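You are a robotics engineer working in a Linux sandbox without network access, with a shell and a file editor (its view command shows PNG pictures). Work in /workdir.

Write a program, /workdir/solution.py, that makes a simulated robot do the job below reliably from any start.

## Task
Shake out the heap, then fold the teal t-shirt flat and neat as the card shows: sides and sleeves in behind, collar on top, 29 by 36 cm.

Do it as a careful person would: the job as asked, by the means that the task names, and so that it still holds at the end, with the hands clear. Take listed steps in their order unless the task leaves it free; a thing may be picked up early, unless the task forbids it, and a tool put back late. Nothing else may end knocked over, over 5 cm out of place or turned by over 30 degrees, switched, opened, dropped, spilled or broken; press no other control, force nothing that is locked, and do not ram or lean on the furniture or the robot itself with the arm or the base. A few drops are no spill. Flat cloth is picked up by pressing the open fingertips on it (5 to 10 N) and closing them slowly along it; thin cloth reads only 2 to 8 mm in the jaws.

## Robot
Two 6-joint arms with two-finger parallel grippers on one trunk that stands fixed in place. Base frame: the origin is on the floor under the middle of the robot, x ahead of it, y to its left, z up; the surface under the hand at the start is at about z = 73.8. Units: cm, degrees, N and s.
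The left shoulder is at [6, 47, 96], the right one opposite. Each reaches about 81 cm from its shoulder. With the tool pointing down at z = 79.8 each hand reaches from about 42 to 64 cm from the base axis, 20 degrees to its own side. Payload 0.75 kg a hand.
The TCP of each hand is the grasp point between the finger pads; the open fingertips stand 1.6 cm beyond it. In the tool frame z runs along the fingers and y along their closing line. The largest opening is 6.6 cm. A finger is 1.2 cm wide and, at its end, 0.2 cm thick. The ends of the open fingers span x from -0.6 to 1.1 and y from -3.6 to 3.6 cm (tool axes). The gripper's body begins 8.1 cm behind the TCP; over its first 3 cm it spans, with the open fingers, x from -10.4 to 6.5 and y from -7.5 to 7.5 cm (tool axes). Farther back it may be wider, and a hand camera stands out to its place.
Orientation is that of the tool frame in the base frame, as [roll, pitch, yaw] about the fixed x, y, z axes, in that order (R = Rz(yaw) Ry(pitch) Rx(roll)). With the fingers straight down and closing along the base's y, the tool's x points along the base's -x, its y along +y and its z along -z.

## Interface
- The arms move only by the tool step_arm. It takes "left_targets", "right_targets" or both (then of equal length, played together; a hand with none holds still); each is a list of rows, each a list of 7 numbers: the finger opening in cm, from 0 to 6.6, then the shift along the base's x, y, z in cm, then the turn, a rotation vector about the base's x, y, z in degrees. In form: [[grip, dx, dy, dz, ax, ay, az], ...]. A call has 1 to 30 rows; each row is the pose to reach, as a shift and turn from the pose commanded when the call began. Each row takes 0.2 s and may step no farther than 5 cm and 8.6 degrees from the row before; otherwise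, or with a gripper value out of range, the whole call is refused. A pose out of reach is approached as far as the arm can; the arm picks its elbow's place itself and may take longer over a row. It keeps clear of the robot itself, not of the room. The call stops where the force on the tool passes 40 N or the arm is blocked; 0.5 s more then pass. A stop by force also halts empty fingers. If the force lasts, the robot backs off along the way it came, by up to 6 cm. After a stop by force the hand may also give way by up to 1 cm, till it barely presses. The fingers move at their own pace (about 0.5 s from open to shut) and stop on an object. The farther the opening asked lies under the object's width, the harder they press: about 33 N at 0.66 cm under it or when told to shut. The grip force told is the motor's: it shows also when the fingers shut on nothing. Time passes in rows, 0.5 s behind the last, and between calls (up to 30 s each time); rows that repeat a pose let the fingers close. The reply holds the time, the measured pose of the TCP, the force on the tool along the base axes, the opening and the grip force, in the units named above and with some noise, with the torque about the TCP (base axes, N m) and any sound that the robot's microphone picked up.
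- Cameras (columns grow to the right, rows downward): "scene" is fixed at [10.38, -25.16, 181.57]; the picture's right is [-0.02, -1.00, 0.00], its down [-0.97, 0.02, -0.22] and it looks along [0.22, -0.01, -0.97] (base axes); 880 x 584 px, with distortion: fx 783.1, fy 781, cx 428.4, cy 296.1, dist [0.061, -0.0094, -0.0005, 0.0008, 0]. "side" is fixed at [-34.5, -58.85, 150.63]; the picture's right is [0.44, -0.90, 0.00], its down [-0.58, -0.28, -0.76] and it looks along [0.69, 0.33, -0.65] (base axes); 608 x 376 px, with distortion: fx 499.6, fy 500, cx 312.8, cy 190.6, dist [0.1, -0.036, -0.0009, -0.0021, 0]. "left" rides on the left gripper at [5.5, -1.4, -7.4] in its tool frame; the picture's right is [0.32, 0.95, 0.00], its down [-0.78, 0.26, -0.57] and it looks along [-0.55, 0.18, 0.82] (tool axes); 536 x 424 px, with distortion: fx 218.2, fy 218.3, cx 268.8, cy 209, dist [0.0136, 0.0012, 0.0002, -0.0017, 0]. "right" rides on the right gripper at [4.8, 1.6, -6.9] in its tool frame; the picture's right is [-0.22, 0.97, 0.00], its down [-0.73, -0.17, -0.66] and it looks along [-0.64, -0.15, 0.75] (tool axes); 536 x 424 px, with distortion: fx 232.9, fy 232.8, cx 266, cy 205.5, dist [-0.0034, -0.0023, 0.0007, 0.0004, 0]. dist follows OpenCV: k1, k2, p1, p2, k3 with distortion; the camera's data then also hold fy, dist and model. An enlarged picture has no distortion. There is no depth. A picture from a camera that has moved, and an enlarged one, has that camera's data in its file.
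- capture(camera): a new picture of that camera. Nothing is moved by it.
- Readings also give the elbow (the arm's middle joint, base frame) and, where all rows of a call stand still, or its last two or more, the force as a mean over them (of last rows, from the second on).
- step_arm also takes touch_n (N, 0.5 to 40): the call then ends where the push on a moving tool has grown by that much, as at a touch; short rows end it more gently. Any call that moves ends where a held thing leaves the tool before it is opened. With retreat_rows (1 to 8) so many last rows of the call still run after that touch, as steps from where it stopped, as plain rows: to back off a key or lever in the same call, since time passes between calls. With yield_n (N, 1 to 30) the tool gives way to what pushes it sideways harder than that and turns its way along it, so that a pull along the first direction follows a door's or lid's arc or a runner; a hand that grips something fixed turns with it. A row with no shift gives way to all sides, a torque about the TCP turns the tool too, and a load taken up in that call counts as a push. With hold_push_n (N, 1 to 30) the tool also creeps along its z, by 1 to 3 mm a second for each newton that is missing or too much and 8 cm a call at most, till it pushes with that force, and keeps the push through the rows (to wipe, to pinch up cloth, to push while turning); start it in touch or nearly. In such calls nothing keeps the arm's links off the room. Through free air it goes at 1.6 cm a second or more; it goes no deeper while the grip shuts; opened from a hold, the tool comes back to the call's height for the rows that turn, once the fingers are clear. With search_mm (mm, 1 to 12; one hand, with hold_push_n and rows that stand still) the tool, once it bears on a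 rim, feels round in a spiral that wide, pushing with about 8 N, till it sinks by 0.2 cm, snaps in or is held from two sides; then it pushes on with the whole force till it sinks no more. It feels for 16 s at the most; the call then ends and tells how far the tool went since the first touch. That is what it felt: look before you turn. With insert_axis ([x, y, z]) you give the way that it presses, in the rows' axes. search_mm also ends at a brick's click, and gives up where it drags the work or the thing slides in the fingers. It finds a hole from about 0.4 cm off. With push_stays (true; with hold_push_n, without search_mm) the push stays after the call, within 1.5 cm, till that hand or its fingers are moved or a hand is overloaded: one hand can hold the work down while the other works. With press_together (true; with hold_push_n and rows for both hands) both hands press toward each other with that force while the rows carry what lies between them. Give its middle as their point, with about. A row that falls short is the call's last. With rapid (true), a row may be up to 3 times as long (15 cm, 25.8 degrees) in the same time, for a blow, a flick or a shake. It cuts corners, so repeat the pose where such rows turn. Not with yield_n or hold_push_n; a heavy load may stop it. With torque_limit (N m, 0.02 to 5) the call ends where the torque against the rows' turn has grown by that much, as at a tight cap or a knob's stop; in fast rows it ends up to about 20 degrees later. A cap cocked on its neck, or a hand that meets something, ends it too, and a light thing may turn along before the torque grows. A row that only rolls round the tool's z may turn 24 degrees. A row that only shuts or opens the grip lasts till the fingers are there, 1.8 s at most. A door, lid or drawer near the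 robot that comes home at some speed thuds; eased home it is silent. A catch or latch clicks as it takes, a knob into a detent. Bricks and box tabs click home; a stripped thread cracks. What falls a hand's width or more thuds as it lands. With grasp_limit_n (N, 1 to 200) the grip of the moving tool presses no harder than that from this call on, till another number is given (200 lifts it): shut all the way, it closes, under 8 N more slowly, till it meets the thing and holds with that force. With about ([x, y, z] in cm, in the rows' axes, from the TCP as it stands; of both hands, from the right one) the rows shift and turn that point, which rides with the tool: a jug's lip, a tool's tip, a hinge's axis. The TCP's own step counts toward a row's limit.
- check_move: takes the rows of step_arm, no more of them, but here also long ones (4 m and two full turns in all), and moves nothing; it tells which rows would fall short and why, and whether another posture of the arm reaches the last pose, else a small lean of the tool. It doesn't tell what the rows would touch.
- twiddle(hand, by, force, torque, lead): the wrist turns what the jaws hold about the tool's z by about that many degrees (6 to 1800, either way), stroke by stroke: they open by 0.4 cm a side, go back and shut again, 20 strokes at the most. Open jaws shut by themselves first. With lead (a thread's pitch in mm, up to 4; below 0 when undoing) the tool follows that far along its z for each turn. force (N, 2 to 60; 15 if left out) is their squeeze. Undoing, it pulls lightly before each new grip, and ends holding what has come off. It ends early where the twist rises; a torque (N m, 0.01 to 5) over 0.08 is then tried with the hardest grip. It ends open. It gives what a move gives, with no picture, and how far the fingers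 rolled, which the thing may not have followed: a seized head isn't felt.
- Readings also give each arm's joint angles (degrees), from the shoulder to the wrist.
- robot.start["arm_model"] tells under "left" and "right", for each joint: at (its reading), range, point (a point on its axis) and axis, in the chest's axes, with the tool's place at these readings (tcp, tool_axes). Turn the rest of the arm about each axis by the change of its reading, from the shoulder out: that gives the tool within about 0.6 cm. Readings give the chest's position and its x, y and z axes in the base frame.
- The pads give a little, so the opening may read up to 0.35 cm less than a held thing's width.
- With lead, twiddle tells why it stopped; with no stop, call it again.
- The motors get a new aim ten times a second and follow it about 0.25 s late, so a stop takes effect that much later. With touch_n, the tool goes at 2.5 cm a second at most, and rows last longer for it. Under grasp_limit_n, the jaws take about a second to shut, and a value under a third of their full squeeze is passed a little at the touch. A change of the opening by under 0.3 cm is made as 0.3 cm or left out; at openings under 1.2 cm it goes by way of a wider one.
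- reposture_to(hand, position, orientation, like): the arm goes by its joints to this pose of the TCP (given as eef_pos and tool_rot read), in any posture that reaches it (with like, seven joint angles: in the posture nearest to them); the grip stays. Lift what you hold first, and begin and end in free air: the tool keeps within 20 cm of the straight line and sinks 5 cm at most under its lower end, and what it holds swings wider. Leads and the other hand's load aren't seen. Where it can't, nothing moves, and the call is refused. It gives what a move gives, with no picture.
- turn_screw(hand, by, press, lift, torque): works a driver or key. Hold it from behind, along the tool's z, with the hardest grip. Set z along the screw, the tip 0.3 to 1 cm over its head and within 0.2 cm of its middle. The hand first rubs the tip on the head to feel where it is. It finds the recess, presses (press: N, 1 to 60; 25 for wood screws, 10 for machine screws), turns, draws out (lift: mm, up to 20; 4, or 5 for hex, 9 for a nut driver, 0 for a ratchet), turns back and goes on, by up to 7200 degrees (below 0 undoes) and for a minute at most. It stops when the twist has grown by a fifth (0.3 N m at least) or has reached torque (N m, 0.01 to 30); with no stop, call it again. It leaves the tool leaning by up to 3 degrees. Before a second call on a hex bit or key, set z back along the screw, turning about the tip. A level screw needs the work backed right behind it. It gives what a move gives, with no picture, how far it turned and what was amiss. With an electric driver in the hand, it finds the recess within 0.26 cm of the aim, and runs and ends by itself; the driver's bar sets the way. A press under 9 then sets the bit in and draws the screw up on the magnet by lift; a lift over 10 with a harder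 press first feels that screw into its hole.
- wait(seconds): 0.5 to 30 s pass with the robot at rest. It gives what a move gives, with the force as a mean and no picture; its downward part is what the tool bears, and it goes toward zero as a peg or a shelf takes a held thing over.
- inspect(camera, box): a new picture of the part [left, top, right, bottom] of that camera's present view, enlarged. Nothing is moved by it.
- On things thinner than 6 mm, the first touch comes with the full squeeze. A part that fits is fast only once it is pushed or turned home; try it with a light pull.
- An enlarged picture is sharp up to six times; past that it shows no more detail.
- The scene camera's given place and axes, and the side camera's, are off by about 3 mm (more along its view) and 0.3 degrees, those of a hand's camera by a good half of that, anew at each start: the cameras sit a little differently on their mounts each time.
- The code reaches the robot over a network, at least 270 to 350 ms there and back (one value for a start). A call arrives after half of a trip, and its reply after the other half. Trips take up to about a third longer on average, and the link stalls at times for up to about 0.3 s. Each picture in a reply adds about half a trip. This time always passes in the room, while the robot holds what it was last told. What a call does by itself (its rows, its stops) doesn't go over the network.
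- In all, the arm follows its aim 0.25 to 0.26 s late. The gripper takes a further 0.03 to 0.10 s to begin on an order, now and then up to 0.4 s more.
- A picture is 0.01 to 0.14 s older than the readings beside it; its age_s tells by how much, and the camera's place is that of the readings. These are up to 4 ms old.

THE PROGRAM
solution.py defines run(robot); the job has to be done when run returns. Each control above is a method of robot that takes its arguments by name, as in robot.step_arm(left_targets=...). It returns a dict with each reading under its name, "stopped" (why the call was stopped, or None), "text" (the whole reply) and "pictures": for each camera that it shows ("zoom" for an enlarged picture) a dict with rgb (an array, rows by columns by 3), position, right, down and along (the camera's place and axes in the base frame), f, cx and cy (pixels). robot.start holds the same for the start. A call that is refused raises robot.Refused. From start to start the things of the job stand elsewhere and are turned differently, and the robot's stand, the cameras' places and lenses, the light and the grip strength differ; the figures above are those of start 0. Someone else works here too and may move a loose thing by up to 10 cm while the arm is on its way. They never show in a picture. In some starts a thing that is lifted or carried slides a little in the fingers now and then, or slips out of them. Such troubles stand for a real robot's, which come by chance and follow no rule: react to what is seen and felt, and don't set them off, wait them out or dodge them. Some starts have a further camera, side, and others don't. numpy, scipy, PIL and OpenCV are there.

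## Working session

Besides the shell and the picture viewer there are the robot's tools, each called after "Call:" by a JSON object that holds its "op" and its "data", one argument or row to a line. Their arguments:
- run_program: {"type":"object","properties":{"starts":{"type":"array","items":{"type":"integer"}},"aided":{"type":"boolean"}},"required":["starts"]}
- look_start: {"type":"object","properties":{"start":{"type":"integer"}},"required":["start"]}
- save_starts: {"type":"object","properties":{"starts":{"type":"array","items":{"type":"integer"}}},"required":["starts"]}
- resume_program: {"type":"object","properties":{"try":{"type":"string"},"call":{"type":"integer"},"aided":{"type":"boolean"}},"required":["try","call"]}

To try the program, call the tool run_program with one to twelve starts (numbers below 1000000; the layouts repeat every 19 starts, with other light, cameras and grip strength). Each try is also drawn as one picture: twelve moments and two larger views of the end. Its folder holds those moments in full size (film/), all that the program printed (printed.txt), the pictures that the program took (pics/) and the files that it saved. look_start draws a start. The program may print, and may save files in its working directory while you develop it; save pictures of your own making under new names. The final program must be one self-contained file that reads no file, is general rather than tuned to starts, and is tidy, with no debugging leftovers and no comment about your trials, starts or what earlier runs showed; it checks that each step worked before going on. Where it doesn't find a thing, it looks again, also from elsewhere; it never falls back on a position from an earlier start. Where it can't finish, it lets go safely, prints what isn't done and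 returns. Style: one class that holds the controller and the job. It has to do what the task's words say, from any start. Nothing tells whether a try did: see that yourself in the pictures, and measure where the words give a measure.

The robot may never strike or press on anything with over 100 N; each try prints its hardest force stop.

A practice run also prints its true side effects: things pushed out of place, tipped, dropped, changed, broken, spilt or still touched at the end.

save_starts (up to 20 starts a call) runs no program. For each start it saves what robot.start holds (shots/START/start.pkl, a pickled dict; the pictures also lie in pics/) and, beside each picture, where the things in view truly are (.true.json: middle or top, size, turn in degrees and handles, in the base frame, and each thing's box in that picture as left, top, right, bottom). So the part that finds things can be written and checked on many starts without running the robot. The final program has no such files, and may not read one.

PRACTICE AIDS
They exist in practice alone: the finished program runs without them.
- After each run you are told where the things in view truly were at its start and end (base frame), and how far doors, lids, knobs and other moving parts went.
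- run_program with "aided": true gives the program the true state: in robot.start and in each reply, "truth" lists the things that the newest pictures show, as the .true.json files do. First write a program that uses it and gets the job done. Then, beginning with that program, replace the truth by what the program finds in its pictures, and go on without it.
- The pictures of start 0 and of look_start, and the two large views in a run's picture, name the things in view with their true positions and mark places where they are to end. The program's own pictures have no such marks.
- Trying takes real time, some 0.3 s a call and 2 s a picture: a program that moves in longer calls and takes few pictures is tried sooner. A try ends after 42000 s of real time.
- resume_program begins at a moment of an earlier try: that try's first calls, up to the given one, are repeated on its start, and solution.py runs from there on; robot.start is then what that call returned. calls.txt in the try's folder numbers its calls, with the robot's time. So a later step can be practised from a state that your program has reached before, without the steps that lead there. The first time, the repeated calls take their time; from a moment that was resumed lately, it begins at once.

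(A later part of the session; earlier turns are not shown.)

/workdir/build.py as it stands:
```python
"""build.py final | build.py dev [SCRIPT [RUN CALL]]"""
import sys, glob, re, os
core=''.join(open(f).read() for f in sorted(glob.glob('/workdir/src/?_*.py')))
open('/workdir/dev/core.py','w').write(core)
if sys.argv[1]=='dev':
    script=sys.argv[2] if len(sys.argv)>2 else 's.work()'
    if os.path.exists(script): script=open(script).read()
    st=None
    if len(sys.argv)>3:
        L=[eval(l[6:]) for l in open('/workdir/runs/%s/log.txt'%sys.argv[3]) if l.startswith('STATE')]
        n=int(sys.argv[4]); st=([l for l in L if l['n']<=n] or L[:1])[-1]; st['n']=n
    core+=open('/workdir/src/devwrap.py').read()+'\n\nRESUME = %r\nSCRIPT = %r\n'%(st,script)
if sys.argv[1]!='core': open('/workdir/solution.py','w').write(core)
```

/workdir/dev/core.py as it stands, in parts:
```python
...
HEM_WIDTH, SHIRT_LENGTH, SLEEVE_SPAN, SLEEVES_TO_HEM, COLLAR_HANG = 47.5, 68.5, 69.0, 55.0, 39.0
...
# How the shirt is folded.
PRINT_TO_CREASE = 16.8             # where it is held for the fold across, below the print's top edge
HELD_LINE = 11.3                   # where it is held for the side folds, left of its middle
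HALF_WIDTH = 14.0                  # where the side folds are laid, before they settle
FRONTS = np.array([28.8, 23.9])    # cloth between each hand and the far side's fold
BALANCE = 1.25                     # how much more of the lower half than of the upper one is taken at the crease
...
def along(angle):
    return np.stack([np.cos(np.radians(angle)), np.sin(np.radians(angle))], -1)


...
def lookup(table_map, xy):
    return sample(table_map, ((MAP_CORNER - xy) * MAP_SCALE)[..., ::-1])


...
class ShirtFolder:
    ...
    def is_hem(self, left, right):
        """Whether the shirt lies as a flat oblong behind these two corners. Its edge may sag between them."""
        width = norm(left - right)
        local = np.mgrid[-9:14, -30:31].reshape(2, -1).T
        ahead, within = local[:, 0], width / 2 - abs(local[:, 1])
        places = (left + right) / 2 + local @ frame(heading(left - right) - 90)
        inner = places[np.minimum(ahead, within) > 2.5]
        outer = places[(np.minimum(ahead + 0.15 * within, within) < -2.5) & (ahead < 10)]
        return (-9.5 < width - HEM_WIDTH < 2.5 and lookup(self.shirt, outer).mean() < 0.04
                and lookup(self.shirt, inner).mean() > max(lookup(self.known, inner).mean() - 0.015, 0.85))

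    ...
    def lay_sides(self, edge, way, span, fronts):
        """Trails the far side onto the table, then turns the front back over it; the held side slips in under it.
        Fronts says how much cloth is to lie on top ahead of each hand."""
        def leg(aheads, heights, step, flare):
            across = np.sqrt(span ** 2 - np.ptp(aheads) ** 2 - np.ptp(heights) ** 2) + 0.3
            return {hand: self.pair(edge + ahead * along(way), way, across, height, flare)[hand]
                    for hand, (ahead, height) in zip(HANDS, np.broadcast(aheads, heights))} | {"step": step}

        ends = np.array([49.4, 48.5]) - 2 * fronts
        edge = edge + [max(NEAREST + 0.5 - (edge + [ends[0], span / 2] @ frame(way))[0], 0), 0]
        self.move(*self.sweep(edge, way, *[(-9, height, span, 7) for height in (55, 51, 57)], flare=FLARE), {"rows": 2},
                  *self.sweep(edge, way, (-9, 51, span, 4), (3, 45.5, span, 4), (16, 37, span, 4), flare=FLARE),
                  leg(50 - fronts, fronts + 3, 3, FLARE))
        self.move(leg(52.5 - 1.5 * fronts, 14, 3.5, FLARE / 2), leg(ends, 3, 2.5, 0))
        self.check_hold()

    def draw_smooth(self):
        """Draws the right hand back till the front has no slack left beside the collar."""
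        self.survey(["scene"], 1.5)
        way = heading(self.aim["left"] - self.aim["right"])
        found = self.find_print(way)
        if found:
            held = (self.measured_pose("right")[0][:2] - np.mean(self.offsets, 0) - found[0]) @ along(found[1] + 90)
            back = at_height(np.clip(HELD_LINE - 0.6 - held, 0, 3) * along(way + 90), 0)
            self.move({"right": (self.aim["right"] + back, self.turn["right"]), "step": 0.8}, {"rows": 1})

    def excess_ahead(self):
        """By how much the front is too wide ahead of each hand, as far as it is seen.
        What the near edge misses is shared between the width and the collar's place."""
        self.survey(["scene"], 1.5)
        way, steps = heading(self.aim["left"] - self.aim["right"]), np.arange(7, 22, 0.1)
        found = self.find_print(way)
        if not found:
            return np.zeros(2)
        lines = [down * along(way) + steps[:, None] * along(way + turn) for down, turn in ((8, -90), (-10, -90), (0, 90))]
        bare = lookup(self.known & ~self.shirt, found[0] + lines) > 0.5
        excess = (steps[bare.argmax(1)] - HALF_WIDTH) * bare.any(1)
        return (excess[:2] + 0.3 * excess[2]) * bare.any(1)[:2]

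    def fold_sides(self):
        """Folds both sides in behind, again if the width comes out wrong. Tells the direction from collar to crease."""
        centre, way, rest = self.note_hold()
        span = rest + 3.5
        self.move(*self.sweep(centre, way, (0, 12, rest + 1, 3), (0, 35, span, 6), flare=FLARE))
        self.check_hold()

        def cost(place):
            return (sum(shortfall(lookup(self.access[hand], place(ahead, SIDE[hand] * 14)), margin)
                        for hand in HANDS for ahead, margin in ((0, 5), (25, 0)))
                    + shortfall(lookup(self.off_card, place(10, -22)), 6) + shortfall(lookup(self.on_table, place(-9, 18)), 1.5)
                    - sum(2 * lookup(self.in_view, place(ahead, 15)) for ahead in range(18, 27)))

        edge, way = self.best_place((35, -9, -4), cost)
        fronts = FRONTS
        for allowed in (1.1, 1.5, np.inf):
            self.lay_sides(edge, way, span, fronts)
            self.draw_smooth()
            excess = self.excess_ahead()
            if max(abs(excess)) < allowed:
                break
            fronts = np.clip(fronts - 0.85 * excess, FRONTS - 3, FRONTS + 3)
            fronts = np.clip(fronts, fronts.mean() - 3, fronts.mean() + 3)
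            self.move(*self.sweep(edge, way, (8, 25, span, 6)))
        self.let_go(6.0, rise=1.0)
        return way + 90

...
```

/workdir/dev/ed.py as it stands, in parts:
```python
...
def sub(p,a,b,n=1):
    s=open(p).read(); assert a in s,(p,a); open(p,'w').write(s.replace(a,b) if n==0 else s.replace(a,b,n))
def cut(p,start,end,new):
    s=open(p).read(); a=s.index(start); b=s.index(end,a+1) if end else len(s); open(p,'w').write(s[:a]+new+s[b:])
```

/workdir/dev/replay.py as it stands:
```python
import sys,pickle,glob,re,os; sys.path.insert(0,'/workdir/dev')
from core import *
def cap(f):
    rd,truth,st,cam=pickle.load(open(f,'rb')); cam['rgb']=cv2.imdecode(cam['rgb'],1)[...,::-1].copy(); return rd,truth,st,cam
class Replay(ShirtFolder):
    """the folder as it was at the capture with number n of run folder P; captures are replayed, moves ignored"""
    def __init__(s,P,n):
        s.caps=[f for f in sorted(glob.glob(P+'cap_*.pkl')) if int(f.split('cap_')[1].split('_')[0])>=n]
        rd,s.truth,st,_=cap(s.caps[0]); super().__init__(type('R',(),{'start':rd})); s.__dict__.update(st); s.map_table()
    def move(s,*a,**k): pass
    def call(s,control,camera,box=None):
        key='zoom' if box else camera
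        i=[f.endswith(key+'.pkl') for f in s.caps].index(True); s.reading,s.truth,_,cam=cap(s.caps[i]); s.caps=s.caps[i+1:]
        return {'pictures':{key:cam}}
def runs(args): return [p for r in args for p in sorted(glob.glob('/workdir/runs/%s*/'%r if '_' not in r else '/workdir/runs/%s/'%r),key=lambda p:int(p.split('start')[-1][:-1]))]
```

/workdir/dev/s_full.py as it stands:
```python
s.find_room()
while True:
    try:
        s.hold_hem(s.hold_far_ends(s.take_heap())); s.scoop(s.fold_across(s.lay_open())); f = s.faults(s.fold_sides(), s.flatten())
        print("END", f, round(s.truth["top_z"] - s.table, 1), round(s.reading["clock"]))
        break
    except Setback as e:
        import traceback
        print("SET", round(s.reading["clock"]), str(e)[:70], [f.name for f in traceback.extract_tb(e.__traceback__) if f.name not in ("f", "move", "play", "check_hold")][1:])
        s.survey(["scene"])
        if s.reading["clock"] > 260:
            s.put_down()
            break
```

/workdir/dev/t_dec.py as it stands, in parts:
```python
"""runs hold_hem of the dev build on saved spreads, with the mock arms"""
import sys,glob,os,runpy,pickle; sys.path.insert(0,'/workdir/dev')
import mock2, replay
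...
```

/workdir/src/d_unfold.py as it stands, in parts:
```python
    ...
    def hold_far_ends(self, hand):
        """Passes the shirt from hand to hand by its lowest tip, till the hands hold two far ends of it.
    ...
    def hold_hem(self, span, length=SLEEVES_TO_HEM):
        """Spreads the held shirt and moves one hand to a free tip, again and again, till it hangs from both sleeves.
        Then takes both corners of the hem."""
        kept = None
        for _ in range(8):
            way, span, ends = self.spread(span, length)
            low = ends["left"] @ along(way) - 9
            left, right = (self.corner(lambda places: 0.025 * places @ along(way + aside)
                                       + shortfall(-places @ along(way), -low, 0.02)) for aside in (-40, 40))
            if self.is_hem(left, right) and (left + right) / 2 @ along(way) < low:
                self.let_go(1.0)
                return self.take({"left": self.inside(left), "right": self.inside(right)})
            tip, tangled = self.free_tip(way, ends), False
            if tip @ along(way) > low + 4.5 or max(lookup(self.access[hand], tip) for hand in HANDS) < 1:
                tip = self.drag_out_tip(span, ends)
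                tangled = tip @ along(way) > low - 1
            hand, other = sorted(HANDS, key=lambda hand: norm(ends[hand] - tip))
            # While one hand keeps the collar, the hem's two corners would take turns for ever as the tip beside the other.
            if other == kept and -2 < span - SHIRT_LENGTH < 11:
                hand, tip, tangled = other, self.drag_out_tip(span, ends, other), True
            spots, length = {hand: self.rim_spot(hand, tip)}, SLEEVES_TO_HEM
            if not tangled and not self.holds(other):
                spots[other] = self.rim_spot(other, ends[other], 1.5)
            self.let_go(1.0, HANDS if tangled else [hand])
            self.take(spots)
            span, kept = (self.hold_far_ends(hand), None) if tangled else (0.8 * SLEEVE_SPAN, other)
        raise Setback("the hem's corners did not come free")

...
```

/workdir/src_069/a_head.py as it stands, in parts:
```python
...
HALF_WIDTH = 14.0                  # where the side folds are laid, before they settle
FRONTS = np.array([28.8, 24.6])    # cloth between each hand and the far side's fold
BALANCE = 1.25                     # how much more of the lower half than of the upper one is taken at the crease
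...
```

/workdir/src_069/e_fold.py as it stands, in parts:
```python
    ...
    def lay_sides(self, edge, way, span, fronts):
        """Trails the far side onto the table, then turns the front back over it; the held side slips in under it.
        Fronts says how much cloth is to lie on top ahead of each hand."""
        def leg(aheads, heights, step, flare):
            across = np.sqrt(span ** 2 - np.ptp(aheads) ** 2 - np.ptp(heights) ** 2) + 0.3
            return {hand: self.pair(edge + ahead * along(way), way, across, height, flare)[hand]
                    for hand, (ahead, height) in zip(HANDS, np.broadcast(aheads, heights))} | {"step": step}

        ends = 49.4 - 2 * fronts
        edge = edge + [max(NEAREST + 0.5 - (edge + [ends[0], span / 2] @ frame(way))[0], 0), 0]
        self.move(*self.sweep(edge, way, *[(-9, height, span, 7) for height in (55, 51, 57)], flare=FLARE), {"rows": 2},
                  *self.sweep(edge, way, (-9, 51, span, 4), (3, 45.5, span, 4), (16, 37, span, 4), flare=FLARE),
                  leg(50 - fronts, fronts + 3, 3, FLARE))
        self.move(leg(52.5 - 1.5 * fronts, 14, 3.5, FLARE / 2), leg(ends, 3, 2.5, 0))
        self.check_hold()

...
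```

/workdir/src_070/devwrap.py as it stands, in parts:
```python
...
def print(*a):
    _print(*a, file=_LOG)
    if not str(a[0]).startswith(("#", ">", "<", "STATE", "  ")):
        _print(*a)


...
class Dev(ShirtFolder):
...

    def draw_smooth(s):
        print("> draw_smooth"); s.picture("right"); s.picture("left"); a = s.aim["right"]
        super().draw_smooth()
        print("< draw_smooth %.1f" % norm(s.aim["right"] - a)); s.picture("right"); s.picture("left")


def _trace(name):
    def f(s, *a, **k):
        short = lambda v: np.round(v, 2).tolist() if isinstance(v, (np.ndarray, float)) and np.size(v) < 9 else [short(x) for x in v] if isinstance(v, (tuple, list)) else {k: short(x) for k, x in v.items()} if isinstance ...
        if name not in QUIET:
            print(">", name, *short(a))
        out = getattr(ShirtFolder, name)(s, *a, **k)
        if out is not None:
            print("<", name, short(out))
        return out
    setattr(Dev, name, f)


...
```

```bash
cd /workdir && cat > /tmp/e1.py <<'EOF'
import sys; sys.path.insert(0,'/workdir/dev')
from ed import *
sub(C,'lookup(self.shirt, outer).mean() < 0.04','lookup(self.shirt, outer).mean() < 0.023')
sub(A,'PRINT_TO_CREASE = 16.8 ','PRINT_TO_CREASE = 16.1 ')
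sub(A,'np.array([28.8, 23.9])','np.array([28.8, 24.6])')
sub(F,'ends = np.array([49.4, 48.5]) - 2 * fronts','ends = 49.4 - 2 * fronts')
cut(F,'    def draw_smooth(self):','    def excess_ahead','')
sub(F,'            self.draw_smooth()\n','')
cut(W,'\n    def draw_smooth(s):','\n\ndef _trace','')
sub(D,'''        kept = None
        for _ in range(8):''','''        moved = []
        for _ in range(8):''')
sub(D,'if tip @ along(way) > low + 4.5 or','if tip @ along(way) > low + 1.5 or')
sub(D,'tangled = tip @ along(way) > low - 1','tangled = tip @ along(way) > low - 3')
sub(D,'if other == kept and -2 < span','if moved[-2:] == [hand, hand] and -2 < span')
sub(D,'span, kept = (self.hold_far_ends(hand), None) if tangled else (0.8 * SLEEVE_SPAN, other)','span, moved = (self.hold_far_ends(hand), []) if tangled else (0.8 * SLEEVE_SPAN, moved + [hand])')
EOF
python3 /tmp/e1.py && sed -n '/def hold_hem/,/def change_hands/p' src/d_unfold.py && python3 build.py core && cd dev && cat t_tip.py t_dec.py | head -120; cat t_tc.py
```

```text
    def hold_hem(self, span, length=SLEEVES_TO_HEM):
        """Spreads the held shirt and moves one hand to a free tip, again and again, till it hangs from both sleeves.
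        Then takes both corners of the hem."""
        moved = []
        for _ in range(8):
            way, span, ends = self.spread(span, length)
            low = ends["left"] @ along(way) - 9
            left, right = (self.corner(lambda places: 0.025 * places @ along(way + aside)
                                       + shortfall(-places @ along(way), -low, 0.02)) for aside in (-40, 40))
            if self.is_hem(left, right) and (left + right) / 2 @ along(way) < low:
                self.let_go(1.0)
                return self.take({"left": self.inside(left), "right": self.inside(right)})
            tip, tangled = self.free_tip(way, ends), False
            if tip @ along(way) > low + 1.5 or max(lookup(self.access[hand], tip) for hand in HANDS) < 1:
                tip = self.drag_out_tip(span, ends)
                tangled = tip @ along(way) > low - 3
            hand, other = sorted(HANDS, key=lambda hand: norm(ends[hand] - tip))
            # While one hand keeps the collar, the hem's two corners would take turns for ever as the tip beside the other.
            if moved[-2:] == [hand, hand] and -2 < span - SHIRT_LENGTH < 11:
                hand, tip, tangled = other, self.drag_out_tip(span, ends, other), True
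            spots, length = {hand: self.rim_spot(hand, tip)}, SLEEVES_TO_HEM
            if not tangled and not self.holds(other):
                spots[other] = self.rim_spot(other, ends[other], 1.5)
            self.let_go(1.0, HANDS if tangled else [hand])
            self.take(spots)
            span, moved = (self.hold_far_ends(hand), []) if tangled else (0.8 * SLEEVE_SPAN, moved + [hand])
        raise Setback("the hem's corners did not come free")

    def change_hands(self):
from replay import *
D=pickle.load(open('spreads3.pkl','rb')); ims=[]
px=lambda xy: tuple(int(round(v)) for v in ((MAP_CORNER - np.asarray(xy)[:2]) * MAP_SCALE)[::-1])
for d in D:
    s=ShirtFolder.__new__(ShirtFolder); s.shirt,s.known,s.access=d['shirt'],d['known'],d['access']; ends={h:np.array(v) for h,v in d['ends'].items()}; way=heading(ends['left']-ends['right'])-90
    low = ends["left"] @ along(way) - 9
    left, right = (s.corner(lambda places: 0.025 * places @ along(way + aside) + shortfall(-places @ along(way), -low, 0.02)) for aside in (-40, 40))
    hem=d['length']>50 and s.is_hem(left, right) and (left + right) / 2 @ along(way) < low
    T=np.array(d['truth']['own_corners']+[d['truth']['neck']])[:,:2]
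    lab=lambda p:''.join('%s%.0f'%('HhSsN'[i],norm(T[i]-p)) for i in np.argsort(norm(T-p))[:1])
    was=d['nxt']==['is_hemTrue']
    if hem and was: continue
    tip=s.free_tip(way,ends); acc=[float(lookup(s.access[h],tip)) for h in HANDS]; hand=min(HANDS,key=lambda h:norm(ends[h]-tip))
    f=float(lookup(cv2.GaussianBlur(s.shirt.astype(np.float32),(0,0),20),tip))
    print(d['name'],d['length'],'%-7s %-7s'%(d['held'].get('left'),d['held'].get('right')),'HEM!! '+lab(left)+lab(right) if hem else 'WAS HEM' if was else '',hand,'->',lab(tip),'clear %.1f'%(low+9-tip@along(way)),'fill %.2f'%f,np.round(acc))
    v=d['colours'][...,::-1].copy(); cv2.circle(v,px(tip),6,(255,255,255),2)
    if d['length']<50:
        for h in HANDS: cv2.circle(v,px(s.free_tip(way,ends,h)),3,(0,0,255),2)
    for nm,p in zip('HhSsN',T): cv2.putText(v,nm,px(p),0,.5,(255,0,255),1)
    cv2.line(v,px(ends['left']),px(ends['right']),(0,255,255),1)
    cv2.putText(v,d['name'],(95,105),0,.55,(0,255,255),2); ims.append(cv2.resize(v[88:300,90:430],None,fx=.75,fy=.75,interpolation=cv2.INTER_AREA))
C=7
while len(ims)%C: ims.append(ims[0]*0)
cv2.imwrite('/workdir/view/a.png',np.vstack([np.hstack(ims[i:i+C]) for i in range(0,len(ims),C)]))
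"""runs hold_hem of the dev build on saved spreads, with the mock arms"""
import sys,glob,os,runpy,pickle; sys.path.insert(0,'/workdir/dev')
import mock2, replay
os.makedirs('/tmp/mock',exist_ok=True); os.chdir('/tmp/mock'); os.system('rm -f *')
G=runpy.run_path('/workdir/solution.py'); globals().update({k:v for k,v in G.items() if k[0]!='_' and k!='print'})
ims=[]
for P in replay.runs(['064']):
    if 'EXC' not in open(P+'printed.txt').read(): continue
    L=[l for l in open(P+'log.txt') if l[0]=='#']; k=max(i for i,l in enumerate(L) if l.split()[1]=='scene')
    r=replay.Replay(P,int(L[k].split()[0][1:])); r.survey([l.split()[1] for l in L[k:]])
    class T(Dev):
        def survey(s,*a,**k): s.shirt,s.known,s.lettering=r.shirt,r.known,r.lettering
        def offset_seen(s,hand,xy): return np.zeros(2)
        def hold_far_ends(s,hand): raise StopIteration
        def tension(s): return 10*(norm(s.aim['left']-s.aim['right'])>70)
    s=T(mock2.Mock('0')); s.edges,s.card=r.edges,r.card; s.map_table(); s.im=r.colours[...,::-1].copy(); s.imname='x.jpg'; s.move(*s.withdraw())
    s.take({'left':np.array([50,10.]),'right':np.array([50,-20.])}); s.im=r.colours[...,::-1].copy()
    try: s.hold_hem(60)
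    except (StopIteration,Setback) as e: print(P[-3:-1],repr(e))
    for nm,p in zip('HhSsN',r.truth['own_corners']+[r.truth['neck']]): cv2.putText(s.im,nm,to_px(p),0,.5,(255,0,255),1)
    cv2.putText(s.im,P[-3:-1],(75,90),0,.6,(0,255,255),2); ims.append(s.im[70:300,70:430])
cv2.imwrite('/workdir/view/a.png',np.vstack([np.hstack(ims[:5]),np.hstack(ims[5:])]))
from replay import *
import json
rows=[]
def crop(s,c,w,a,b,k=.2):
    g=c+np.moveaxis(np.mgrid[a[0]:a[1]:k,b[0]:b[1]:k],0,-1)@frame(w); px=((MAP_CORNER-g)*MAP_SCALE)[...,::-1].astype(np.float32)
    return cv2.remap(s.colours[...,::-1].copy(),px,None,cv2.INTER_CUBIC)
def add(name,s,e,P):
    c,o,w,_=s.look_at_front(20); m=o+HELD_LINE*along(w+90); ts,tc=[s.reach_of_cloth(m,w+t) for t in (180,0)]; tcr=s.reach_of_cloth(o-HELD_LINE*along(w+90),w)
    c2,o2,w2,smooth=e.look_at_front(100,1.3); M=e.measure(c2,w2)
    src=open(P+'solution.py').read(); ptc=re.search(r'PRINT_TO_CREASE[^=]*= ([^#\n]*)',src)[1].strip()
    v=np.vstack([crop(s,c,w,(-7,37),(-25,25)),crop(e,c2,w2,(-7,37),(-25,25))]); cv2.putText(v,'%s %.1f'%(name,tc),(3,14),0,.5,(0,0,255),1)
    rows.append((tc,'%s ptc %s ts %.1f tc %.1f right %.1f | off %.1f w %s len %s %s'%(name,ptc,ts,tc,tcr,(M[3]-M[2])[0]/2,(M[2]+M[3]).round(1),(M[0]+M[1]).round(1),smooth),v))
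for P in runs(['065','067','068','070']):
    L=open(P+'log.txt').read().split('\n'); sc=[]; s0=e=None
    for l in L:
        if l[:1]=='#' and l.split()[1]=='scene' and os.path.exists(P+'cap_%03d_scene.pkl'%int(l.split()[0][1:])): sc.append(int(l.split()[0][1:]))
        if l.startswith('> scoop'): s0=len(sc)
        if l.startswith('< faults'): e=sc[-1]
    if e and s0 is not None: add(P.split('/')[-2].replace('_start','_'),Replay(P,sc[s0]),Replay(P,e),P)
class Fin(ShirtFolder):
    def __init__(s,P,n):
        s.P,s.n=P,n; R=glob.glob('/workdir/runs/070_start120/cap_183_scene.pkl')[0]; rd,_,st,_=cap(R); super().__init__(type('R',(),{'start':rd})); s.edges,s.card=st['edges'],st['card']+[0,-30,0]; s.table=74.5; s.map_table(); s.n=6; [s.picture(c) for c in ('scene','left','right')]; s.n=n
    def call(s,control,camera,box=None):
        f=s.P+'pics/%03d_%s.'%(s.n+('scene','left','right').index(camera),camera); cam=json.load(open(f+'json')); cam['rgb']=cv2.imread(f+'png')[...,::-1].copy(); return {'pictures':{camera:cam}}
for st,a,b in ((100,214,256),(101,204,278),(101,510,554),(102,184,230),(103,180,226),(103,510,558),(104,173,222)):
    P='/workdir/runs/069_start%d/'%st; add('069_%d'%st,Fin(P,a),Fin(P,b),P)
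rows.sort(key=lambda r:r[0])
for r in rows: print(r[1])
ims=[r[2] for r in rows if not r[1].startswith('065')]; C=8
while len(ims)%C: ims.append(ims[0]*0)
cv2.imwrite('/workdir/view/a.png',np.vstack([np.hstack(ims[i:i+C]) for i in range(0,len(ims),C)]))
```

```bash
cd /workdir/dev && timeout 500 python3 t_tip.py | grep -c . ; timeout 500 python3 t_tip.py | grep -E "HEM"; cd /workdir && python3 build.py dev dev/s_full.py && cd dev && timeout 300 python3 t_dry.py 2>&1 | tail -20
```

```text
71
070_114:241 59.0 S10     s4      HEM!! h3H1 right -> H1 clear 22.3 fill 0.28 [-14.  13.]
070_122:100 55.0 s2      S11     HEM!! H0h2 left -> H0 clear 13.7 fill 0.28 [11. -2.]
63 [[34.0, -9.0, 82.0], [34.0, 9.0, 82.0], [34.0, -9.0, 82.0], ([38.0, -1.0], -12.0), [[70.25, 32.0], [62.25, -38.0]], ([38.0, -1.0], -12.0), ([38.0, -1.0], -12.0), ([38.0, -1.0], -12.0), ([38.0, -1.0], -12.0), ([27.0, -4.0], 6.0), ([66.0, 2.0], 14.0), ([38.0, -5.0], -4.0)] 631
1 [[34.0, -9.0, 82.0], [34.0, 9.0, 82.0], [34.0, -9.0, 82.0], ([37.0, -5.0], -4.0), [[70.25, 32.0], [67.75, -24.0]], ([37.0, -5.0], -4.0), ([37.0, -5.0], -4.0), ([37.0, -5.0], -4.0), ([37.0, -5.0], -4.0), ([26.0, -5.0], 6.0), ([64.0, 1.0], 16.0), ([31.0, -13.0], 4.0)] 635
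13 [[34.0, -9.0, 82.0], [36.0, 7.0, 80.0], [34.0, -9.0, 82.0], ([38.0, -10.0], -6.0), [[69.25, 28.25], [63.5, -40.75]], ([38.0, -10.0], -6.0), ([38.0, -10.0], -6.0), ([38.0, -10.0], -6.0), ([38.0, -10.0], -6.0), ([27.0, -10.0], 8.0), ([65.0, -2.0], 18.0), ([35.0, -12.0], -2.0)] 631
15 [[34.0, -9.0, 82.0], [36.0, 6.0, 79.0], [34.0, -9.0, 82.0], ([39.0, -12.0], -4.0), [[69.25, 28.25], [66.25, -40.0]], ([39.0, -12.0], -4.0), ([39.0, -12.0], -4.0), ([39.0, -12.0], -4.0), ([39.0, -12.0], -4.0), ([27.0, -10.0], 8.0), ([65.0, -3.0], 18.0), ([37.0, -12.0], 2.0)] 632
5 [[34.0, -9.0, 82.0], [34.0, 8.0, 82.0], [34.0, -9.0, 82.0], ([38.0, -7.0], -2.0), [[70.25, 32.0], [70.0, -33.75]], ([38.0, -7.0], -2.0), ([38.0, -7.0], -2.0), ([38.0, -7.0], -2.0), ([38.0, -7.0], -2.0), ([27.0, -9.0], 8.0), ([65.0, -1.0], 16.0), ([34.0, -15.0], 14.0)] 633
9 [[34.0, -9.0, 82.0], [34.0, 9.0, 82.0], [34.0, -9.0, 82.0], ([39.0, -4.0], -6.0), [[70.25, 32.0], [66.0, -36.5]], ([39.0, -4.0], -6.0), ([39.0, -4.0], -6.0), ([39.0, -4.0], -6.0), ([39.0, -4.0], -6.0), ([27.0, -10.0], 8.0), ([65.0, 0.0], 16.0), ([32.0, -12.0], -2.0)] 630
35 [[34.0, -9.0, 82.0], [37.0, 7.0, 79.0], [34.0, -9.0, 82.0], ([40.0, -9.0], -6.0), [[69.75, 30.0], [69.5, -29.25]], ([40.0, -9.0], -6.0), ([40.0, -9.0], -6.0), ([40.0, -9.0], -6.0), ([40.0, -9.0], -6.0), ([27.0, -10.0], 8.0), ([65.0, -3.0], 18.0), ([38.0, -12.0], 4.0)] 635
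0 [[34.0, -9.0, 82.0], [38.0, 5.0, 77.0], [34.0, -9.0, 82.0], ([40.0, -12.0], -6.0), [[69.0, 27.5], [66.5, -41.75]], ([40.0, -12.0], -6.0), ([40.0, -12.0], -6.0), ([40.0, -12.0], -6.0), ([40.0, -12.0], -6.0), ([27.0, -10.0], 8.0), ([65.0, -4.0], 20.0), ([33.0, -18.0], 12.0)] 635
```

```bash
cd /workdir/dev && timeout 500 python3 t_tc.py
```

```text
065_85 ptc 16.3, 10.8, 14.0, 1.2, 9.5, 24 ts 7.7 tc 13.7 right 14.5 | off -1.6 w [30.4 30.8] len [33.5 33.8] True
065_76 ptc 16.3, 10.8, 14.0, 1.2, 9.5, 24 ts 19.0 tc 14.4 right 15.6 | off 0.7 w [29.3 29.5] len [34.  35.6] True
065_87 ptc 16.3, 10.8, 14.0, 1.2, 9.5, 24 ts 18.0 tc 14.5 right 13.7 | off -0.2 w [28.3 28.9] len [32.8 33.9] True
065_83 ptc 16.3, 10.8, 14.0, 1.2, 9.5, 24 ts 19.2 tc 14.6 right 15.5 | off 1.0 w [29.8 30. ] len [32.8 33.3] True
068_98 ptc 16.9, 10.7, 14.25, 1.0, 9.5, 24 ts 18.7 tc 15.0 right 14.2 | off 0.9 w [28.1 28.7] len [33.6 34.8] True
069_101 ptc 16.8 ts 18.4 tc 15.0 right 15.4 | off 3.6 w [29.  29.8] len [35.1 36.2] False
065_82 ptc 16.3, 10.8, 14.0, 1.2, 9.5, 24 ts 18.3 tc 15.2 right 16.2 | off 1.5 w [28.3 28.7] len [34.  35.7] False
069_102 ptc 16.8 ts 16.7 tc 15.2 right 16.3 | off -0.7 w [30.  30.3] len [34.  36.3] True
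065_79 ptc 16.3, 10.8, 14.0, 1.2, 9.5, 24 ts 18.1 tc 15.3 right 14.7 | off 0.2 w [28.3 28.8] len [33.3 34.1] True
068_92 ptc 16.9, 10.7, 14.25, 1.0, 9.5, 24 ts 18.3 tc 15.5 right 17.1 | off 2.0 w [29.  29.3] len [34.9 37.4] True
070_106 ptc 16.8 ts 17.6 tc 15.5 right 15.2 | off 1.4 w [28.9 29.3] len [35.1 36.7] True
069_103 ptc 16.8 ts 17.9 tc 15.5 right 17.1 | off 1.6 w [28.2 28.5] len [34.7 37.1] True
065_81 ptc 16.3, 10.8, 14.0, 1.2, 9.5, 24 ts 17.8 tc 15.7 right 15.0 | off 1.4 w [29.  29.3] len [38.8 41.2] True
068_95 ptc 16.9, 10.7, 14.25, 1.0, 9.5, 24 ts 17.6 tc 15.8 right 17.0 | off 0.9 w [29.  29.4] len [34.5 36.2] True
068_91 ptc 16.9, 10.7, 14.25, 1.0, 9.5, 24 ts 17.4 tc 15.9 right 17.1 | off 1.2 w [29.5 30.1] len [34.2 35.9] True
068_96 ptc 16.9, 10.7, 14.25, 1.0, 9.5, 24 ts 18.1 tc 15.9 right 14.9 | off 0.5 w [29.9 30.5] len [34.7 36.3] True
065_88 ptc 16.3, 10.8, 14.0, 1.2, 9.5, 24 ts 18.0 tc 16.0 right 15.6 | off 1.5 w [29.1 29.5] len [34.9 37.3] True
065_78 ptc 16.3, 10.8, 14.0, 1.2, 9.5, 24 ts 18.5 tc 16.1 right 16.6 | off 0.9 w [28.1 28.5] len [35.3 36.7] True
069_100 ptc 16.8 ts 17.0 tc 16.1 right 14.2 | off 0.4 w [28.2 28.8] len [34. 36.] True
068_97 ptc 16.9, 10.7, 14.25, 1.0, 9.5, 24 ts 18.3 tc 16.2 right 15.5 | off 0.8 w [30.  30.4] len [33.9 35.2] True
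068_93 ptc 16.9, 10.7, 14.25, 1.0, 9.5, 24 ts 18.0 tc 16.3 right 16.7 | off 1.2 w [29.9 30.2] len [35.3 37.3] True
070_113 ptc 16.8 ts 18.0 tc 16.3 right 17.3 | off 1.0 w [28.6 28.9] len [36.1 38.4] True
065_80 ptc 16.3, 10.8, 14.0, 1.2, 9.5, 24 ts 17.3 tc 16.4 right 15.7 | off 1.1 w [28.4 28.6] len [34.6 36.4] True
070_108 ptc 16.8 ts 18.7 tc 16.6 right 15.8 | off 0.8 w [30.8 31.5] len [37.5 38.5] True
068_90 ptc 16.9, 10.7, 14.25, 1.0, 9.5, 24 ts 17.5 tc 16.7 right 17.5 | off 1.9 w [28.8 29.2] len [36.2 38.3] True
065_77 ptc 16.3, 10.8, 14.0, 1.2, 9.5, 24 ts 18.0 tc 16.9 right 16.5 | off 1.9 w [28.  28.8] len [40.6 44.2] True
069_103 ptc 16.8 ts 16.8 tc 17.0 right 15.2 | off 2.3 w [29.8 30.3] len [34.3 36.8] False
067_84 ptc 16.3, 10.8, 14.0, 1.0, 9.5, 24 ts 18.1 tc 17.1 right 15.9 | off 1.4 w [28.4 28.7] len [34.3 36.1] True
070_109 ptc 16.8 ts 17.9 tc 17.2 right 17.2 | off 0.7 w [27.5 28.1] len [35.2 36.7] True
069_101 ptc 16.8 ts 17.3 tc 17.2 right 15.6 | off 2.0 w [26.9 27.1] len [36.7 38.6] True
068_89 ptc 16.9, 10.7, 14.25, 1.0, 9.5, 24 ts 18.1 tc 17.8 right 16.3 | off -0.5 w [28.5 29. ] len [37. 38.] False
068_94 ptc 16.9, 10.7, 14.25, 1.0, 9.5, 24 ts 16.9 tc 18.0 right 17.8 | off 3.2 w [28.  28.3] len [36.2 37.7] False
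069_104 ptc 16.8 ts 16.6 tc 18.3 right 16.7 | off -1.1 w [29.9 30.4] len [33.4 35.3] True
070_120 ptc 16.8 ts 18.2 tc 18.4 right 17.2 | off 3.6 w [26.8 27.2] len [36. 38.] False
```

```bash
cd /workdir && for s in 106 114; do echo == $s; grep -v -E "^STATE|^#|TRUTH" runs/070_start$s/log.txt | sed -n '/> lay_open/,$p' | cut -c1-170 | head -50; grep -E "^#.* scene|> find_fold_line" runs/070_start$s/log.txt | grep -B1 find_fold_line; done
```

```text
== 106
> lay_open
< best_place [[27.0, -10.0], 8.0]
> hang_out 40.0 71.5
< note_hold [[43.82, -9.41], 3.31, 41.06]
< tension -1.6
< tension 0.15
< tension 2.8
< tension 4.25
< hang_out 51.09
> change_hands
< note_hold [[48.79, -6.94], 8.0, 51.09]
< corner [28.5, 0.2]
< corner [54.8, 0.0]
> pinch {'right': [[28.38, -0.94], 64.08], 'left': [[54.6, -1.19], -44.76]}
< offset_seen [-0.2, 0.6]
< offset_seen [-0.6, 0.6]
> look_closely left [54.6, -1.19]
< corner [54.8, -0.8]
< offset_seen [1.0, -0.2]
> hang_out 40.0 71.5
< note_hold [[41.7, -1.85], -97.62, 27.01]
< tension -0.5
< tension 1.55
< tension 5.6
< hang_out 47.09
> find_fold_line 8.0
< find_print [[43.07, -7.56], 10.0]
< corner [25.5, 10.2]
< corner [33.8, -30.5]
< corner [25.8, 6.0]
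< corner [33.8, -30.5]
> pinch {'left': [[28.47, 6.65], -60.88], 'right': [[35.72, -28.51], 31.88]}
< offset_seen [0.8, -0.8]
< offset_seen [0.2, 0.2]
< note_hold [[32.97, -11.2], 11.05, 34.13]
> hold_hem 34.13 59.0
> spread 34.13 59.0
< best_place [[38.0, -10.0], -2.0]
> hang_out 34.13 65.0
< note_hold [[32.97, -11.2], 11.05, 34.13]
< tension 0.5
< tension 1.95
< tension 1.3
< tension 3.75
< hang_out 43.6
< spread [-2.0, 43.6, {'left': [64.25, 16.0], 'right': [70.25, -32.0]}]
< corner [42.2, 10.8]
< corner [38.2, -28.0]
< is_hem True
> pinch {'left': [[43.57, 8.28], -45.86], 'right': [[40.93, -27.2], 29.54]}
#139 scene 2/4228
> find_fold_line 8.0
--
#181 scene 1/5128
> find_fold_line 8.0
== 114
> lay_open
< best_place [[27.0, -11.0], 8.0]
> hang_out 40.0 71.5
< note_hold [[50.56, -6.66], -3.37, 41.82]
< tension -1.05
< tension -0.25
< tension 2.4
< tension 5.7
< hang_out 51.09
> change_hands
< note_hold [[48.79, -7.94], 8.0, 51.09]
< corner [28.5, 0.5]
< corner [53.8, 0.2]
> pinch {'right': [[28.65, -0.69], 63.94], 'left': [[54.14, -0.88], -44.85]}
< offset_seen [0.6, -0.6]
< offset_seen [0.4, -0.8]
> look_closely left [54.14, -0.88]
< corner [56.0, -2.2]
< offset_seen [0.2, 1.0]
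> hang_out 40.0 71.5
< note_hold [[42.76, -2.41], -95.55, 26.66]
< tension -1.25
< tension 1.35
< tension 5.45
< hang_out 47.09
> find_fold_line 8.0
< find_print [[46.15, -7.56], 13.5]
< corner [40.8, 18.5]
< corner [47.2, -35.0]
< corner [50.5, 19.5]
< corner [47.2, -35.0]
> pinch {'left': [[48.8, 17.27], -34.78], 'right': [[48.0, -32.3], 19.29]}
< offset_seen [0.8, -0.8]
< offset_seen [0.2, -0.6]
< note_hold [[49.04, -8.48], -1.52, 48.91]
> hold_hem 48.91 59.0
> spread 48.91 59.0
< best_place [[39.0, -12.0], -6.0]
> hang_out 48.91 65.0
< note_hold [[49.04, -8.48], -1.52, 48.91]
< tension 0.9
< tension 1.05
< tension 1.4
< tension 3.9
< hang_out 62.47
< spread [-6.0, 62.47, {'left': [66.75, 21.25], 'right': [70.75, -41.25]}]
< corner [57.5, 8.5]
< corner [47.5, -27.0]
< is_hem False
> free_tip -6.0 {'left': [66.75, 21.25], 'right': [70.75, -41.25]}
#221 scene 1/6436
> find_fold_line 8.0
```

```bash
cd /workdir && python3 - <<'EOF'
import cv2,glob,numpy as np
ims=[]
for s,lo,hi in ((106,100,142),(114,180,224)):
    fs=[f for f in sorted(glob.glob(f'runs/070_start{s}/dbg_*.jpg')) if lo<=int(f[-7:-4])<=hi]
    print(fs)
    ims.append(np.hstack([cv2.imread(f)[80:350,90:440] for f in fs[-4:]]))
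cv2.imwrite('view/a.png',np.vstack(ims))
EOF
for s in 106 114; do grep -B3 "> find_fold_line" runs/070_start$s/log.txt | grep TRUTH | head -1; done
```

```text
['runs/070_start106/dbg_107.jpg', 'runs/070_start106/dbg_114.jpg', 'runs/070_start106/dbg_123.jpg', 'runs/070_start106/dbg_136.jpg', 'runs/070_start106/dbg_141.jpg']
['runs/070_start114/dbg_187.jpg', 'runs/070_start114/dbg_194.jpg', 'runs/070_start114/dbg_203.jpg', 'runs/070_start114/dbg_218.jpg', 'runs/070_start114/dbg_223.jpg']
   TRUTH [[84.6, -18.5, 78.9], [76.0, 6.3, 77.7], [34.3, 11.5, 74.7], [43.7, -29.0, 74.7]] neck [31.9, -8.9, 75.7] open 0.66 top 80.5
   TRUTH [[75.7, -31.2, 75.5], [74.7, -0.1, 77.6], [40.1, 12.1, 75.0], [52.3, -31.1, 74.9]] neck [31.2, -12.6, 75.2] open 0.65 top 81.0
```

View /workdir/view/a.png

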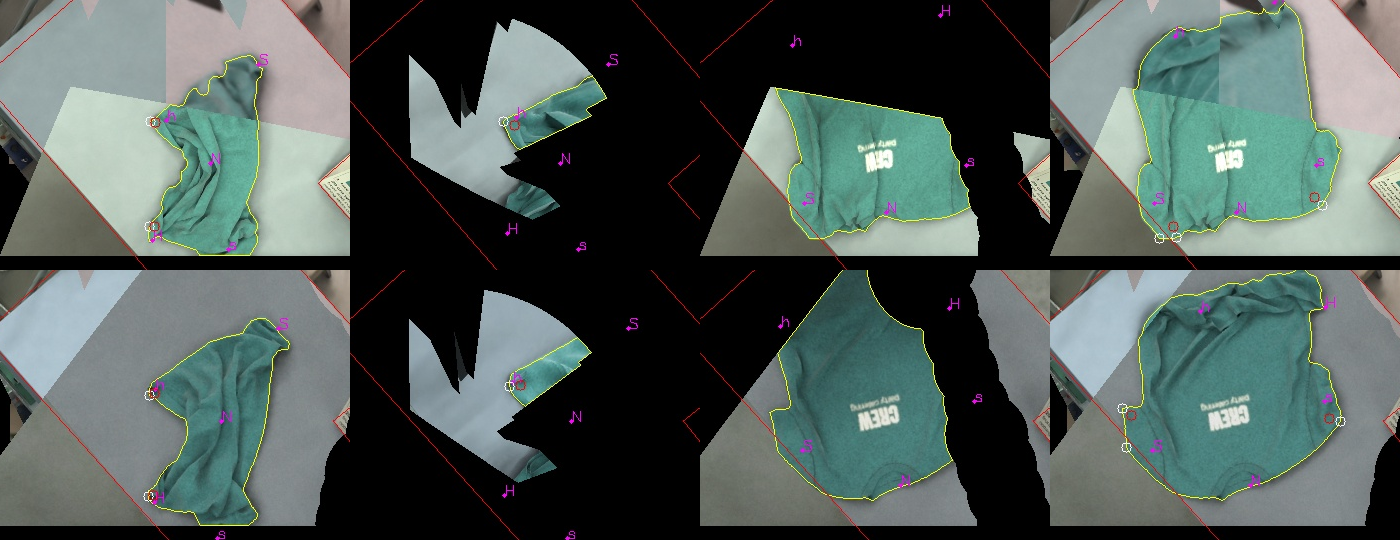

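```bash
cd /workdir && python3 - <<'EOF'
import glob,re
for P in sorted(glob.glob('runs/06[3-9]_*/log.txt')+glob.glob('runs/070_*/log.txt')):
    L=open(P).read().split('\n'); src=open(P.replace('log.txt','solution.py')).read()
    d=re.search(r'xy \+ \[0, 2\][^\n]*?\)',src)
    for i,l in enumerate(L):
        if l.startswith('> change_hands'):
            j=next((k for k in range(i,len(L)) if L[k].startswith(('< hang_out','EXC'))),len(L)-1)
            seg=L[i:j+1]
            k=next((k for k in range(j,len(L)) if L[k].startswith(('< find_fold_line','> pinch','EXC','> change'))),len(L)-1)
            tr=[x for x in seg if 'TRUTH' in x][:1]
            print(P[5:-8],d and d[0],[x[8:] for x in seg if x.startswith('< corner')][:2],[x[14:] for x in seg if x.startswith('< offset')][:2],[x.split()[2] for x in seg if x.startswith('> look_closely')],re.findall(r'w(\d\.\d+)',[x for x in seg if x[:1]=='#' and ' w' in x][-1]),seg[-1][:20],L[k][:16])
EOF
grep -A22 "> change_hands" runs/070_start106/log.txt | grep -v STATE | cut -c1-200;  grep -A30 "> change_hands" runs/070_start114/log.txt | grep -v STATE | cut -c1-200
```

```text
065_start79 xy + [0, 2], 1.2) [' [29.0, -0.8]', ' [55.0, -0.2]'] ['[-0.4, 0.6]', '[0.6, -1.6]'] [] ['0.34', '0.42'] < hang_out 47.09 < find_fold_line
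065_start80 xy + [0, 2], 1.2) [' [27.8, -2.0]', ' [54.8, -1.5]'] ['[-0.8, 0.8]', '[-0.4, 1.2]'] [] ['0.30', '0.27'] < hang_out 51.09 < find_fold_line
065_start81 xy + [0, 2], 1.2) [' [27.8, 0.0]', ' [54.2, -0.2]'] ['[-1.0, 0.0]', '[-0.2, -0.2]'] [] ['0.24', '0.48'] < hang_out 51.09 < find_fold_line
065_start82 xy + [0, 2], 1.2) [' [28.5, 1.0]', ' [55.5, -0.8]'] ['[-0.4, 1.8]', '[0.8, -0.4]'] [] ['0.32', '0.38'] < hang_out 47.09 < find_fold_line
065_start87 xy + [0, 2], 1.2) [' [29.8, -0.2]', ' [54.8, 0.2]'] ['[-0.8, 1.0]', '[-1.2, 0.6]'] [] ['0.17', '0.45'] < hang_out 47.09 < find_fold_line
068_start89 xy + [0, 2], 1.2) [' [28.8, 0.2]', ' [56.2, -0.2]'] ['[-1.0, 0.2]', '[-0.6, -1.2]'] [] ['0.20', '0.36'] < hang_out 51.09 < find_fold_line
068_start90 xy + [0, 2], 1.2) [' [27.2, -1.0]', ' [54.2, -0.5]'] ['[-0.2, -0.2]', '[0.2, -0.6]'] [] ['0.27', '0.34'] < hang_out 47.09 < find_fold_line
068_start91 xy + [0, 2], 1.2) [' [28.8, 0.5]', ' [54.2, 0.2]'] ['[-0.2, 1.6]', '[0.2, -1.4]'] [] ['0.41', '0.19'] < hang_out 51.09 < find_fold_line
068_start92 xy + [0, 2], 1.2) [' [28.8, 0.2]', ' [53.5, -1.0]'] ['[0.4, 1.6]', '[1.6, -0.6]'] [] ['0.32', '0.38'] < hang_out 43.4 < find_fold_line
068_start94 xy + [0, 2], 1.2) [' [29.2, -0.5]', ' [55.2, -0.5]'] ['[-1.2, 0.0]', '[-0.8, 0.2]'] [] ['0.17', '0.22'] < hang_out 47.09 < find_fold_line
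068_start95 xy + [0, 2], 1.2) [' [29.0, 0.5]', ' [55.5, 1.2]'] ['[-0.4, -0.4]', '[-0.2, -0.6]'] [] ['0.29', '0.35'] < hang_out 51.09 < find_fold_line
068_start96 xy + [0, 2], 1.2) [' [28.2, 0.8]', ' [54.5, 2.2]'] ['[1.0, -1.4]', '[0.8, -1.6]'] [] ['0.22', '0.33'] < hang_out 51.09 < find_fold_line
068_start98 xy + [0, 2], 1.2) [' [28.0, 2.0]', ' [54.5, -0.2]'] ['[-0.4, 0.4]', '[0.8, -2.2]'] [] ['0.29', '0.43'] < hang_out 51.09 < find_fold_line
070_start106 xy + [0, 2], 1.2) [' [28.5, 0.2]', ' [54.8, 0.0]'] ['[-0.2, 0.6]', '[-0.6, 0.6]'] ['left'] ['0.18', '0.24'] < hang_out 47.09 > pinch {'left':
070_start109 xy + [0, 2], 1.2) [' [27.5, -2.0]', ' [56.0, -0.8]'] ['[-0.6, 0.6]', '[-0.8, 0.4]'] [] ['0.26', '0.29'] < hang_out 47.09 < find_fold_line
070_start114 xy + [0, 2], 1.2) [' [28.5, 0.5]', ' [53.8, 0.2]'] ['[0.6, -0.6]', '[0.4, -0.8]'] ['left'] ['0.42', '0.34'] < hang_out 47.09 > pinch {'left':
070_start120 xy + [0, 2], 1.2) [' [28.5, 0.5]', ' [55.8, -3.0]'] ['[-1.0, 1.8]', '[-0.4, -0.2]'] [] ['0.29', '0.41'] < hang_out 47.09 < find_fold_line
070_start139 xy + [0, 2], 1.2) [' [29.0, 2.2]', ' [55.2, -2.2]'] ['[-0.8, 1.4]', '[0.0, -0.4]'] [] ['0.20', '0.40'] < hang_out 51.09 < find_fold_line
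> change_hands
< note_hold [[48.79, -6.94], 8.0, 51.09]
#109 step_arm 115/3503 t=241.4 | l [27.9 -2.0 77.5] e[-0.3 0.5 -1.1] F[0.5 -1.6 2.1] w0.36 g25 | r [54.8 -2.6 77.7] e[-0.2 -0.7 -1.0] F[-1.7 -2.3 1.7] w0.20 g25
#110 step_arm 23/3526 t=242.6 | l [27.9 -1.4 76.8] e[-0.7 0.1 -0.8] F[1.4 -5.9 7.4] w0.36 g25 | r [54.9 -1.5 77.2] e[0.4 -1.0 -0.4] F[-2.7 -3.7 4.3] w0.20 g25
#111 step_arm 53/3579 t=247.5 | l [47.9 44.6 117.9] e[-0.1 0.6 -0.9] F[-3.8 0.4 -2.3] w6.56 g0 | r [48.2 -52.5 118.2] e[0.2 -0.5 -0.6] F[-3.7 1.1 -3.7] w6.58 g0
#112 scene 2/3580
#113 left 1/3581
#114 right 1/3583
   TRUTH [[25.0, -0.6, 77.4], [54.9, -3.9, 75.5], [69.1, -27.0, 74.8], [22.8, -19.4, 74.7]] neck [44.3, -15.0, 74.8] open 0.31 top 81.5
< corner [28.5, 0.2]
< corner [54.8, 0.0]
> pinch {'right': [[28.38, -0.94], 64.08], 'left': [[54.6, -1.19], -44.76]}
#115 step_arm 6/3589 t=253.2 | l [53.7 0.0 79.4] e[-0.2 0.5 -0.9] F[0.1 -0.3 0.5] w3.96 g0 | r [28.2 -1.3 80.4] e[-0.2 -0.4 -0.2] F[-0.7 0.0 0.2] w3.98 g0
#116 right 6/3595
< offset_seen [-0.2, 0.6]
#117 left 1/3596
< offset_seen [-0.6, 0.6]
#118 step_arm 18/3614 t=255.9 | l [53.1 0.7 76.4] e[-0.2 0.6 -0.9] F[0.0 0.2 0.9] w3.96 g0 | r [28.1 -1.1 77.2] e[-0.1 -0.8 -0.4] F[-1.4 -2.9 3.1] w3.96 g0
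#119 step_arm 53/3667 t=258.5 | l [53.6 0.1 76.1] e[0.2 -0.0 -0.3] F[-4.4 4.2 4.3] w3.96 g0 | r [28.3 -0.3 77.0] e[0.2 0.0 -0.2] F[-0.8 -2.5 6.2] w3.98 g0
#120 step_arm 79/3746 t=262.4 | l [54.1 0.4 75.9] e[0.6 0.4 -0.2] F[-0.5 2.9 4.3] w0.00 g19 | r [28.3 -0.1 77.0] e[-0.0 0.3 -0.0] F[-1.4 -2.5 9.4] w0.68 g4
#121 step_arm 28/3774 t=264.4 | l [53.3 0.1 78.7] e[-0.9 -0.3 -2.2] F[3.8 -3.7 -1.7] w0.00 g19 | r [28.0 -0.8 80.0] e[-0.3 -0.7 -2.0] F[0.6 0.8 -1.7] w0.32 g25
> look_closely left [54.6, -1.19]
> change_hands
< note_hold [[48.79, -7.94], 8.0, 51.09]
#189 step_arm 64/5898 t=408.4 | l [28.0 -2.4 78.2] e[-0.3 0.2 -0.7] F[1.1 -1.4 0.8] w0.33 g21 | r [55.0 -2.5 78.4] e[-0.0 -0.6 -0.5] F[-0.5 -1.3 1.4] w0.33 g21
#190 step_arm 9/5907 t=409.4 | l [27.9 -1.4 77.0] e[-0.6 0.0 -0.8] F[1.5 -4.8 5.4] w0.34 g22 | r [54.4 -1.6 77.1] e[-0.1 -1.1 -0.8] F[-3.5 -4.2 1.5] w0.33 g22
#191 step_arm 24/5931 t=414.6 | l [48.1 44.5 118.4] e[0.1 0.5 -0.6] F[-3.3 -0.8 -3.6] w6.60 g0 | r [48.4 -52.5 118.4] e[0.4 -0.5 -0.7] F[-2.7 0.5 -4.0] w6.60 g0
#192 scene 1/5933
#193 left 1/5933
#194 right 1/5934
   TRUTH [[27.1, -0.9, 78.5], [55.3, -1.3, 77.6], [70.4, -32.0, 75.1], [18.0, -16.7, 74.9]] neck [47.3, -17.7, 75.0] open 0.33 top 83.0
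< corner [28.5, 0.5]
< corner [53.8, 0.2]
> pinch {'right': [[28.65, -0.69], 63.94], 'left': [[54.14, -0.88], -44.85]}
#195 step_arm 2/5937 t=420.0 | l [53.3 0.1 80.2] e[-0.2 0.3 -0.4] F[0.9 0.3 1.7] w4.00 g0 | r [28.6 -1.2 80.5] e[0.0 -0.5 -0.3] F[-0.1 0.1 1.1] w4.00 g0
#196 right 1/5937
< offset_seen [0.6, -0.6]
#197 left 1/5938
< offset_seen [0.4, -0.8]
#198 step_arm 6/5944 t=422.5 | l [53.6 -0.4 77.1] e[-0.3 0.7 -0.5] F[-8.4 8.0 8.9] w4.00 g0 | r [29.3 -1.8 77.4] e[0.0 -0.5 -0.4] F[0.0 0.6 0.4] w4.00 g0
#199 step_arm 20/5964 t=425.1 | l [53.9 -0.9 77.1] e[-0.0 0.1 0.0] F[-6.0 6.2 5.8] w4.00 g0 | r [29.4 -1.5 76.7] e[0.1 -0.2 -0.7] F[-1.1 -3.8 6.3] w4.00 g0
#200 step_arm 50/6014 t=430.7 | l [54.7 -0.3 77.1] e[0.9 0.6 -0.1] F[-3.7 6.3 5.0] w0.00 g16 | r [29.5 -1.1 76.6] e[0.1 0.3 -0.1] F[0.0 1.3 10.0] w0.62 g3
#201 step_arm 16/6031 t=432.6 | l [53.3 -1.0 79.4] e[-1.4 -0.7 -2.7] F[2.4 -1.1 -1.6] w0.00 g17 | r [29.1 -1.8 79.8] e[-0.4 -0.7 -1.8] F[-0.3 1.1 -1.1] w0.36 g21
> look_closely left [54.14, -0.88]
#202 step_arm 20/6050 t=435.0 | l [44.1 7.5 89.7] e[-0.9 -0.8 -0.3] F[-2.8 3.1 0.3] w6.57 g0
#203 left 3/6054
   TRUTH [[28.8, -1.0, 82.1], [57.1, -3.1, 77.2], [70.4, -32.0, 75.0], [18.0, -16.7, 74.9]] neck [47.3, -17.7, 75.0] open 0.33 top 82.6
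< corner [56.0, -2.2]
#204 step_arm 27/6081 t=439.0 | l [54.4 -5.0 79.9] e[-1.2 -0.7 -0.5] F[-2.4 1.9 2.0] w4.65 g0
#205 left 4/6085
< offset_seen [0.2, 1.0]
```

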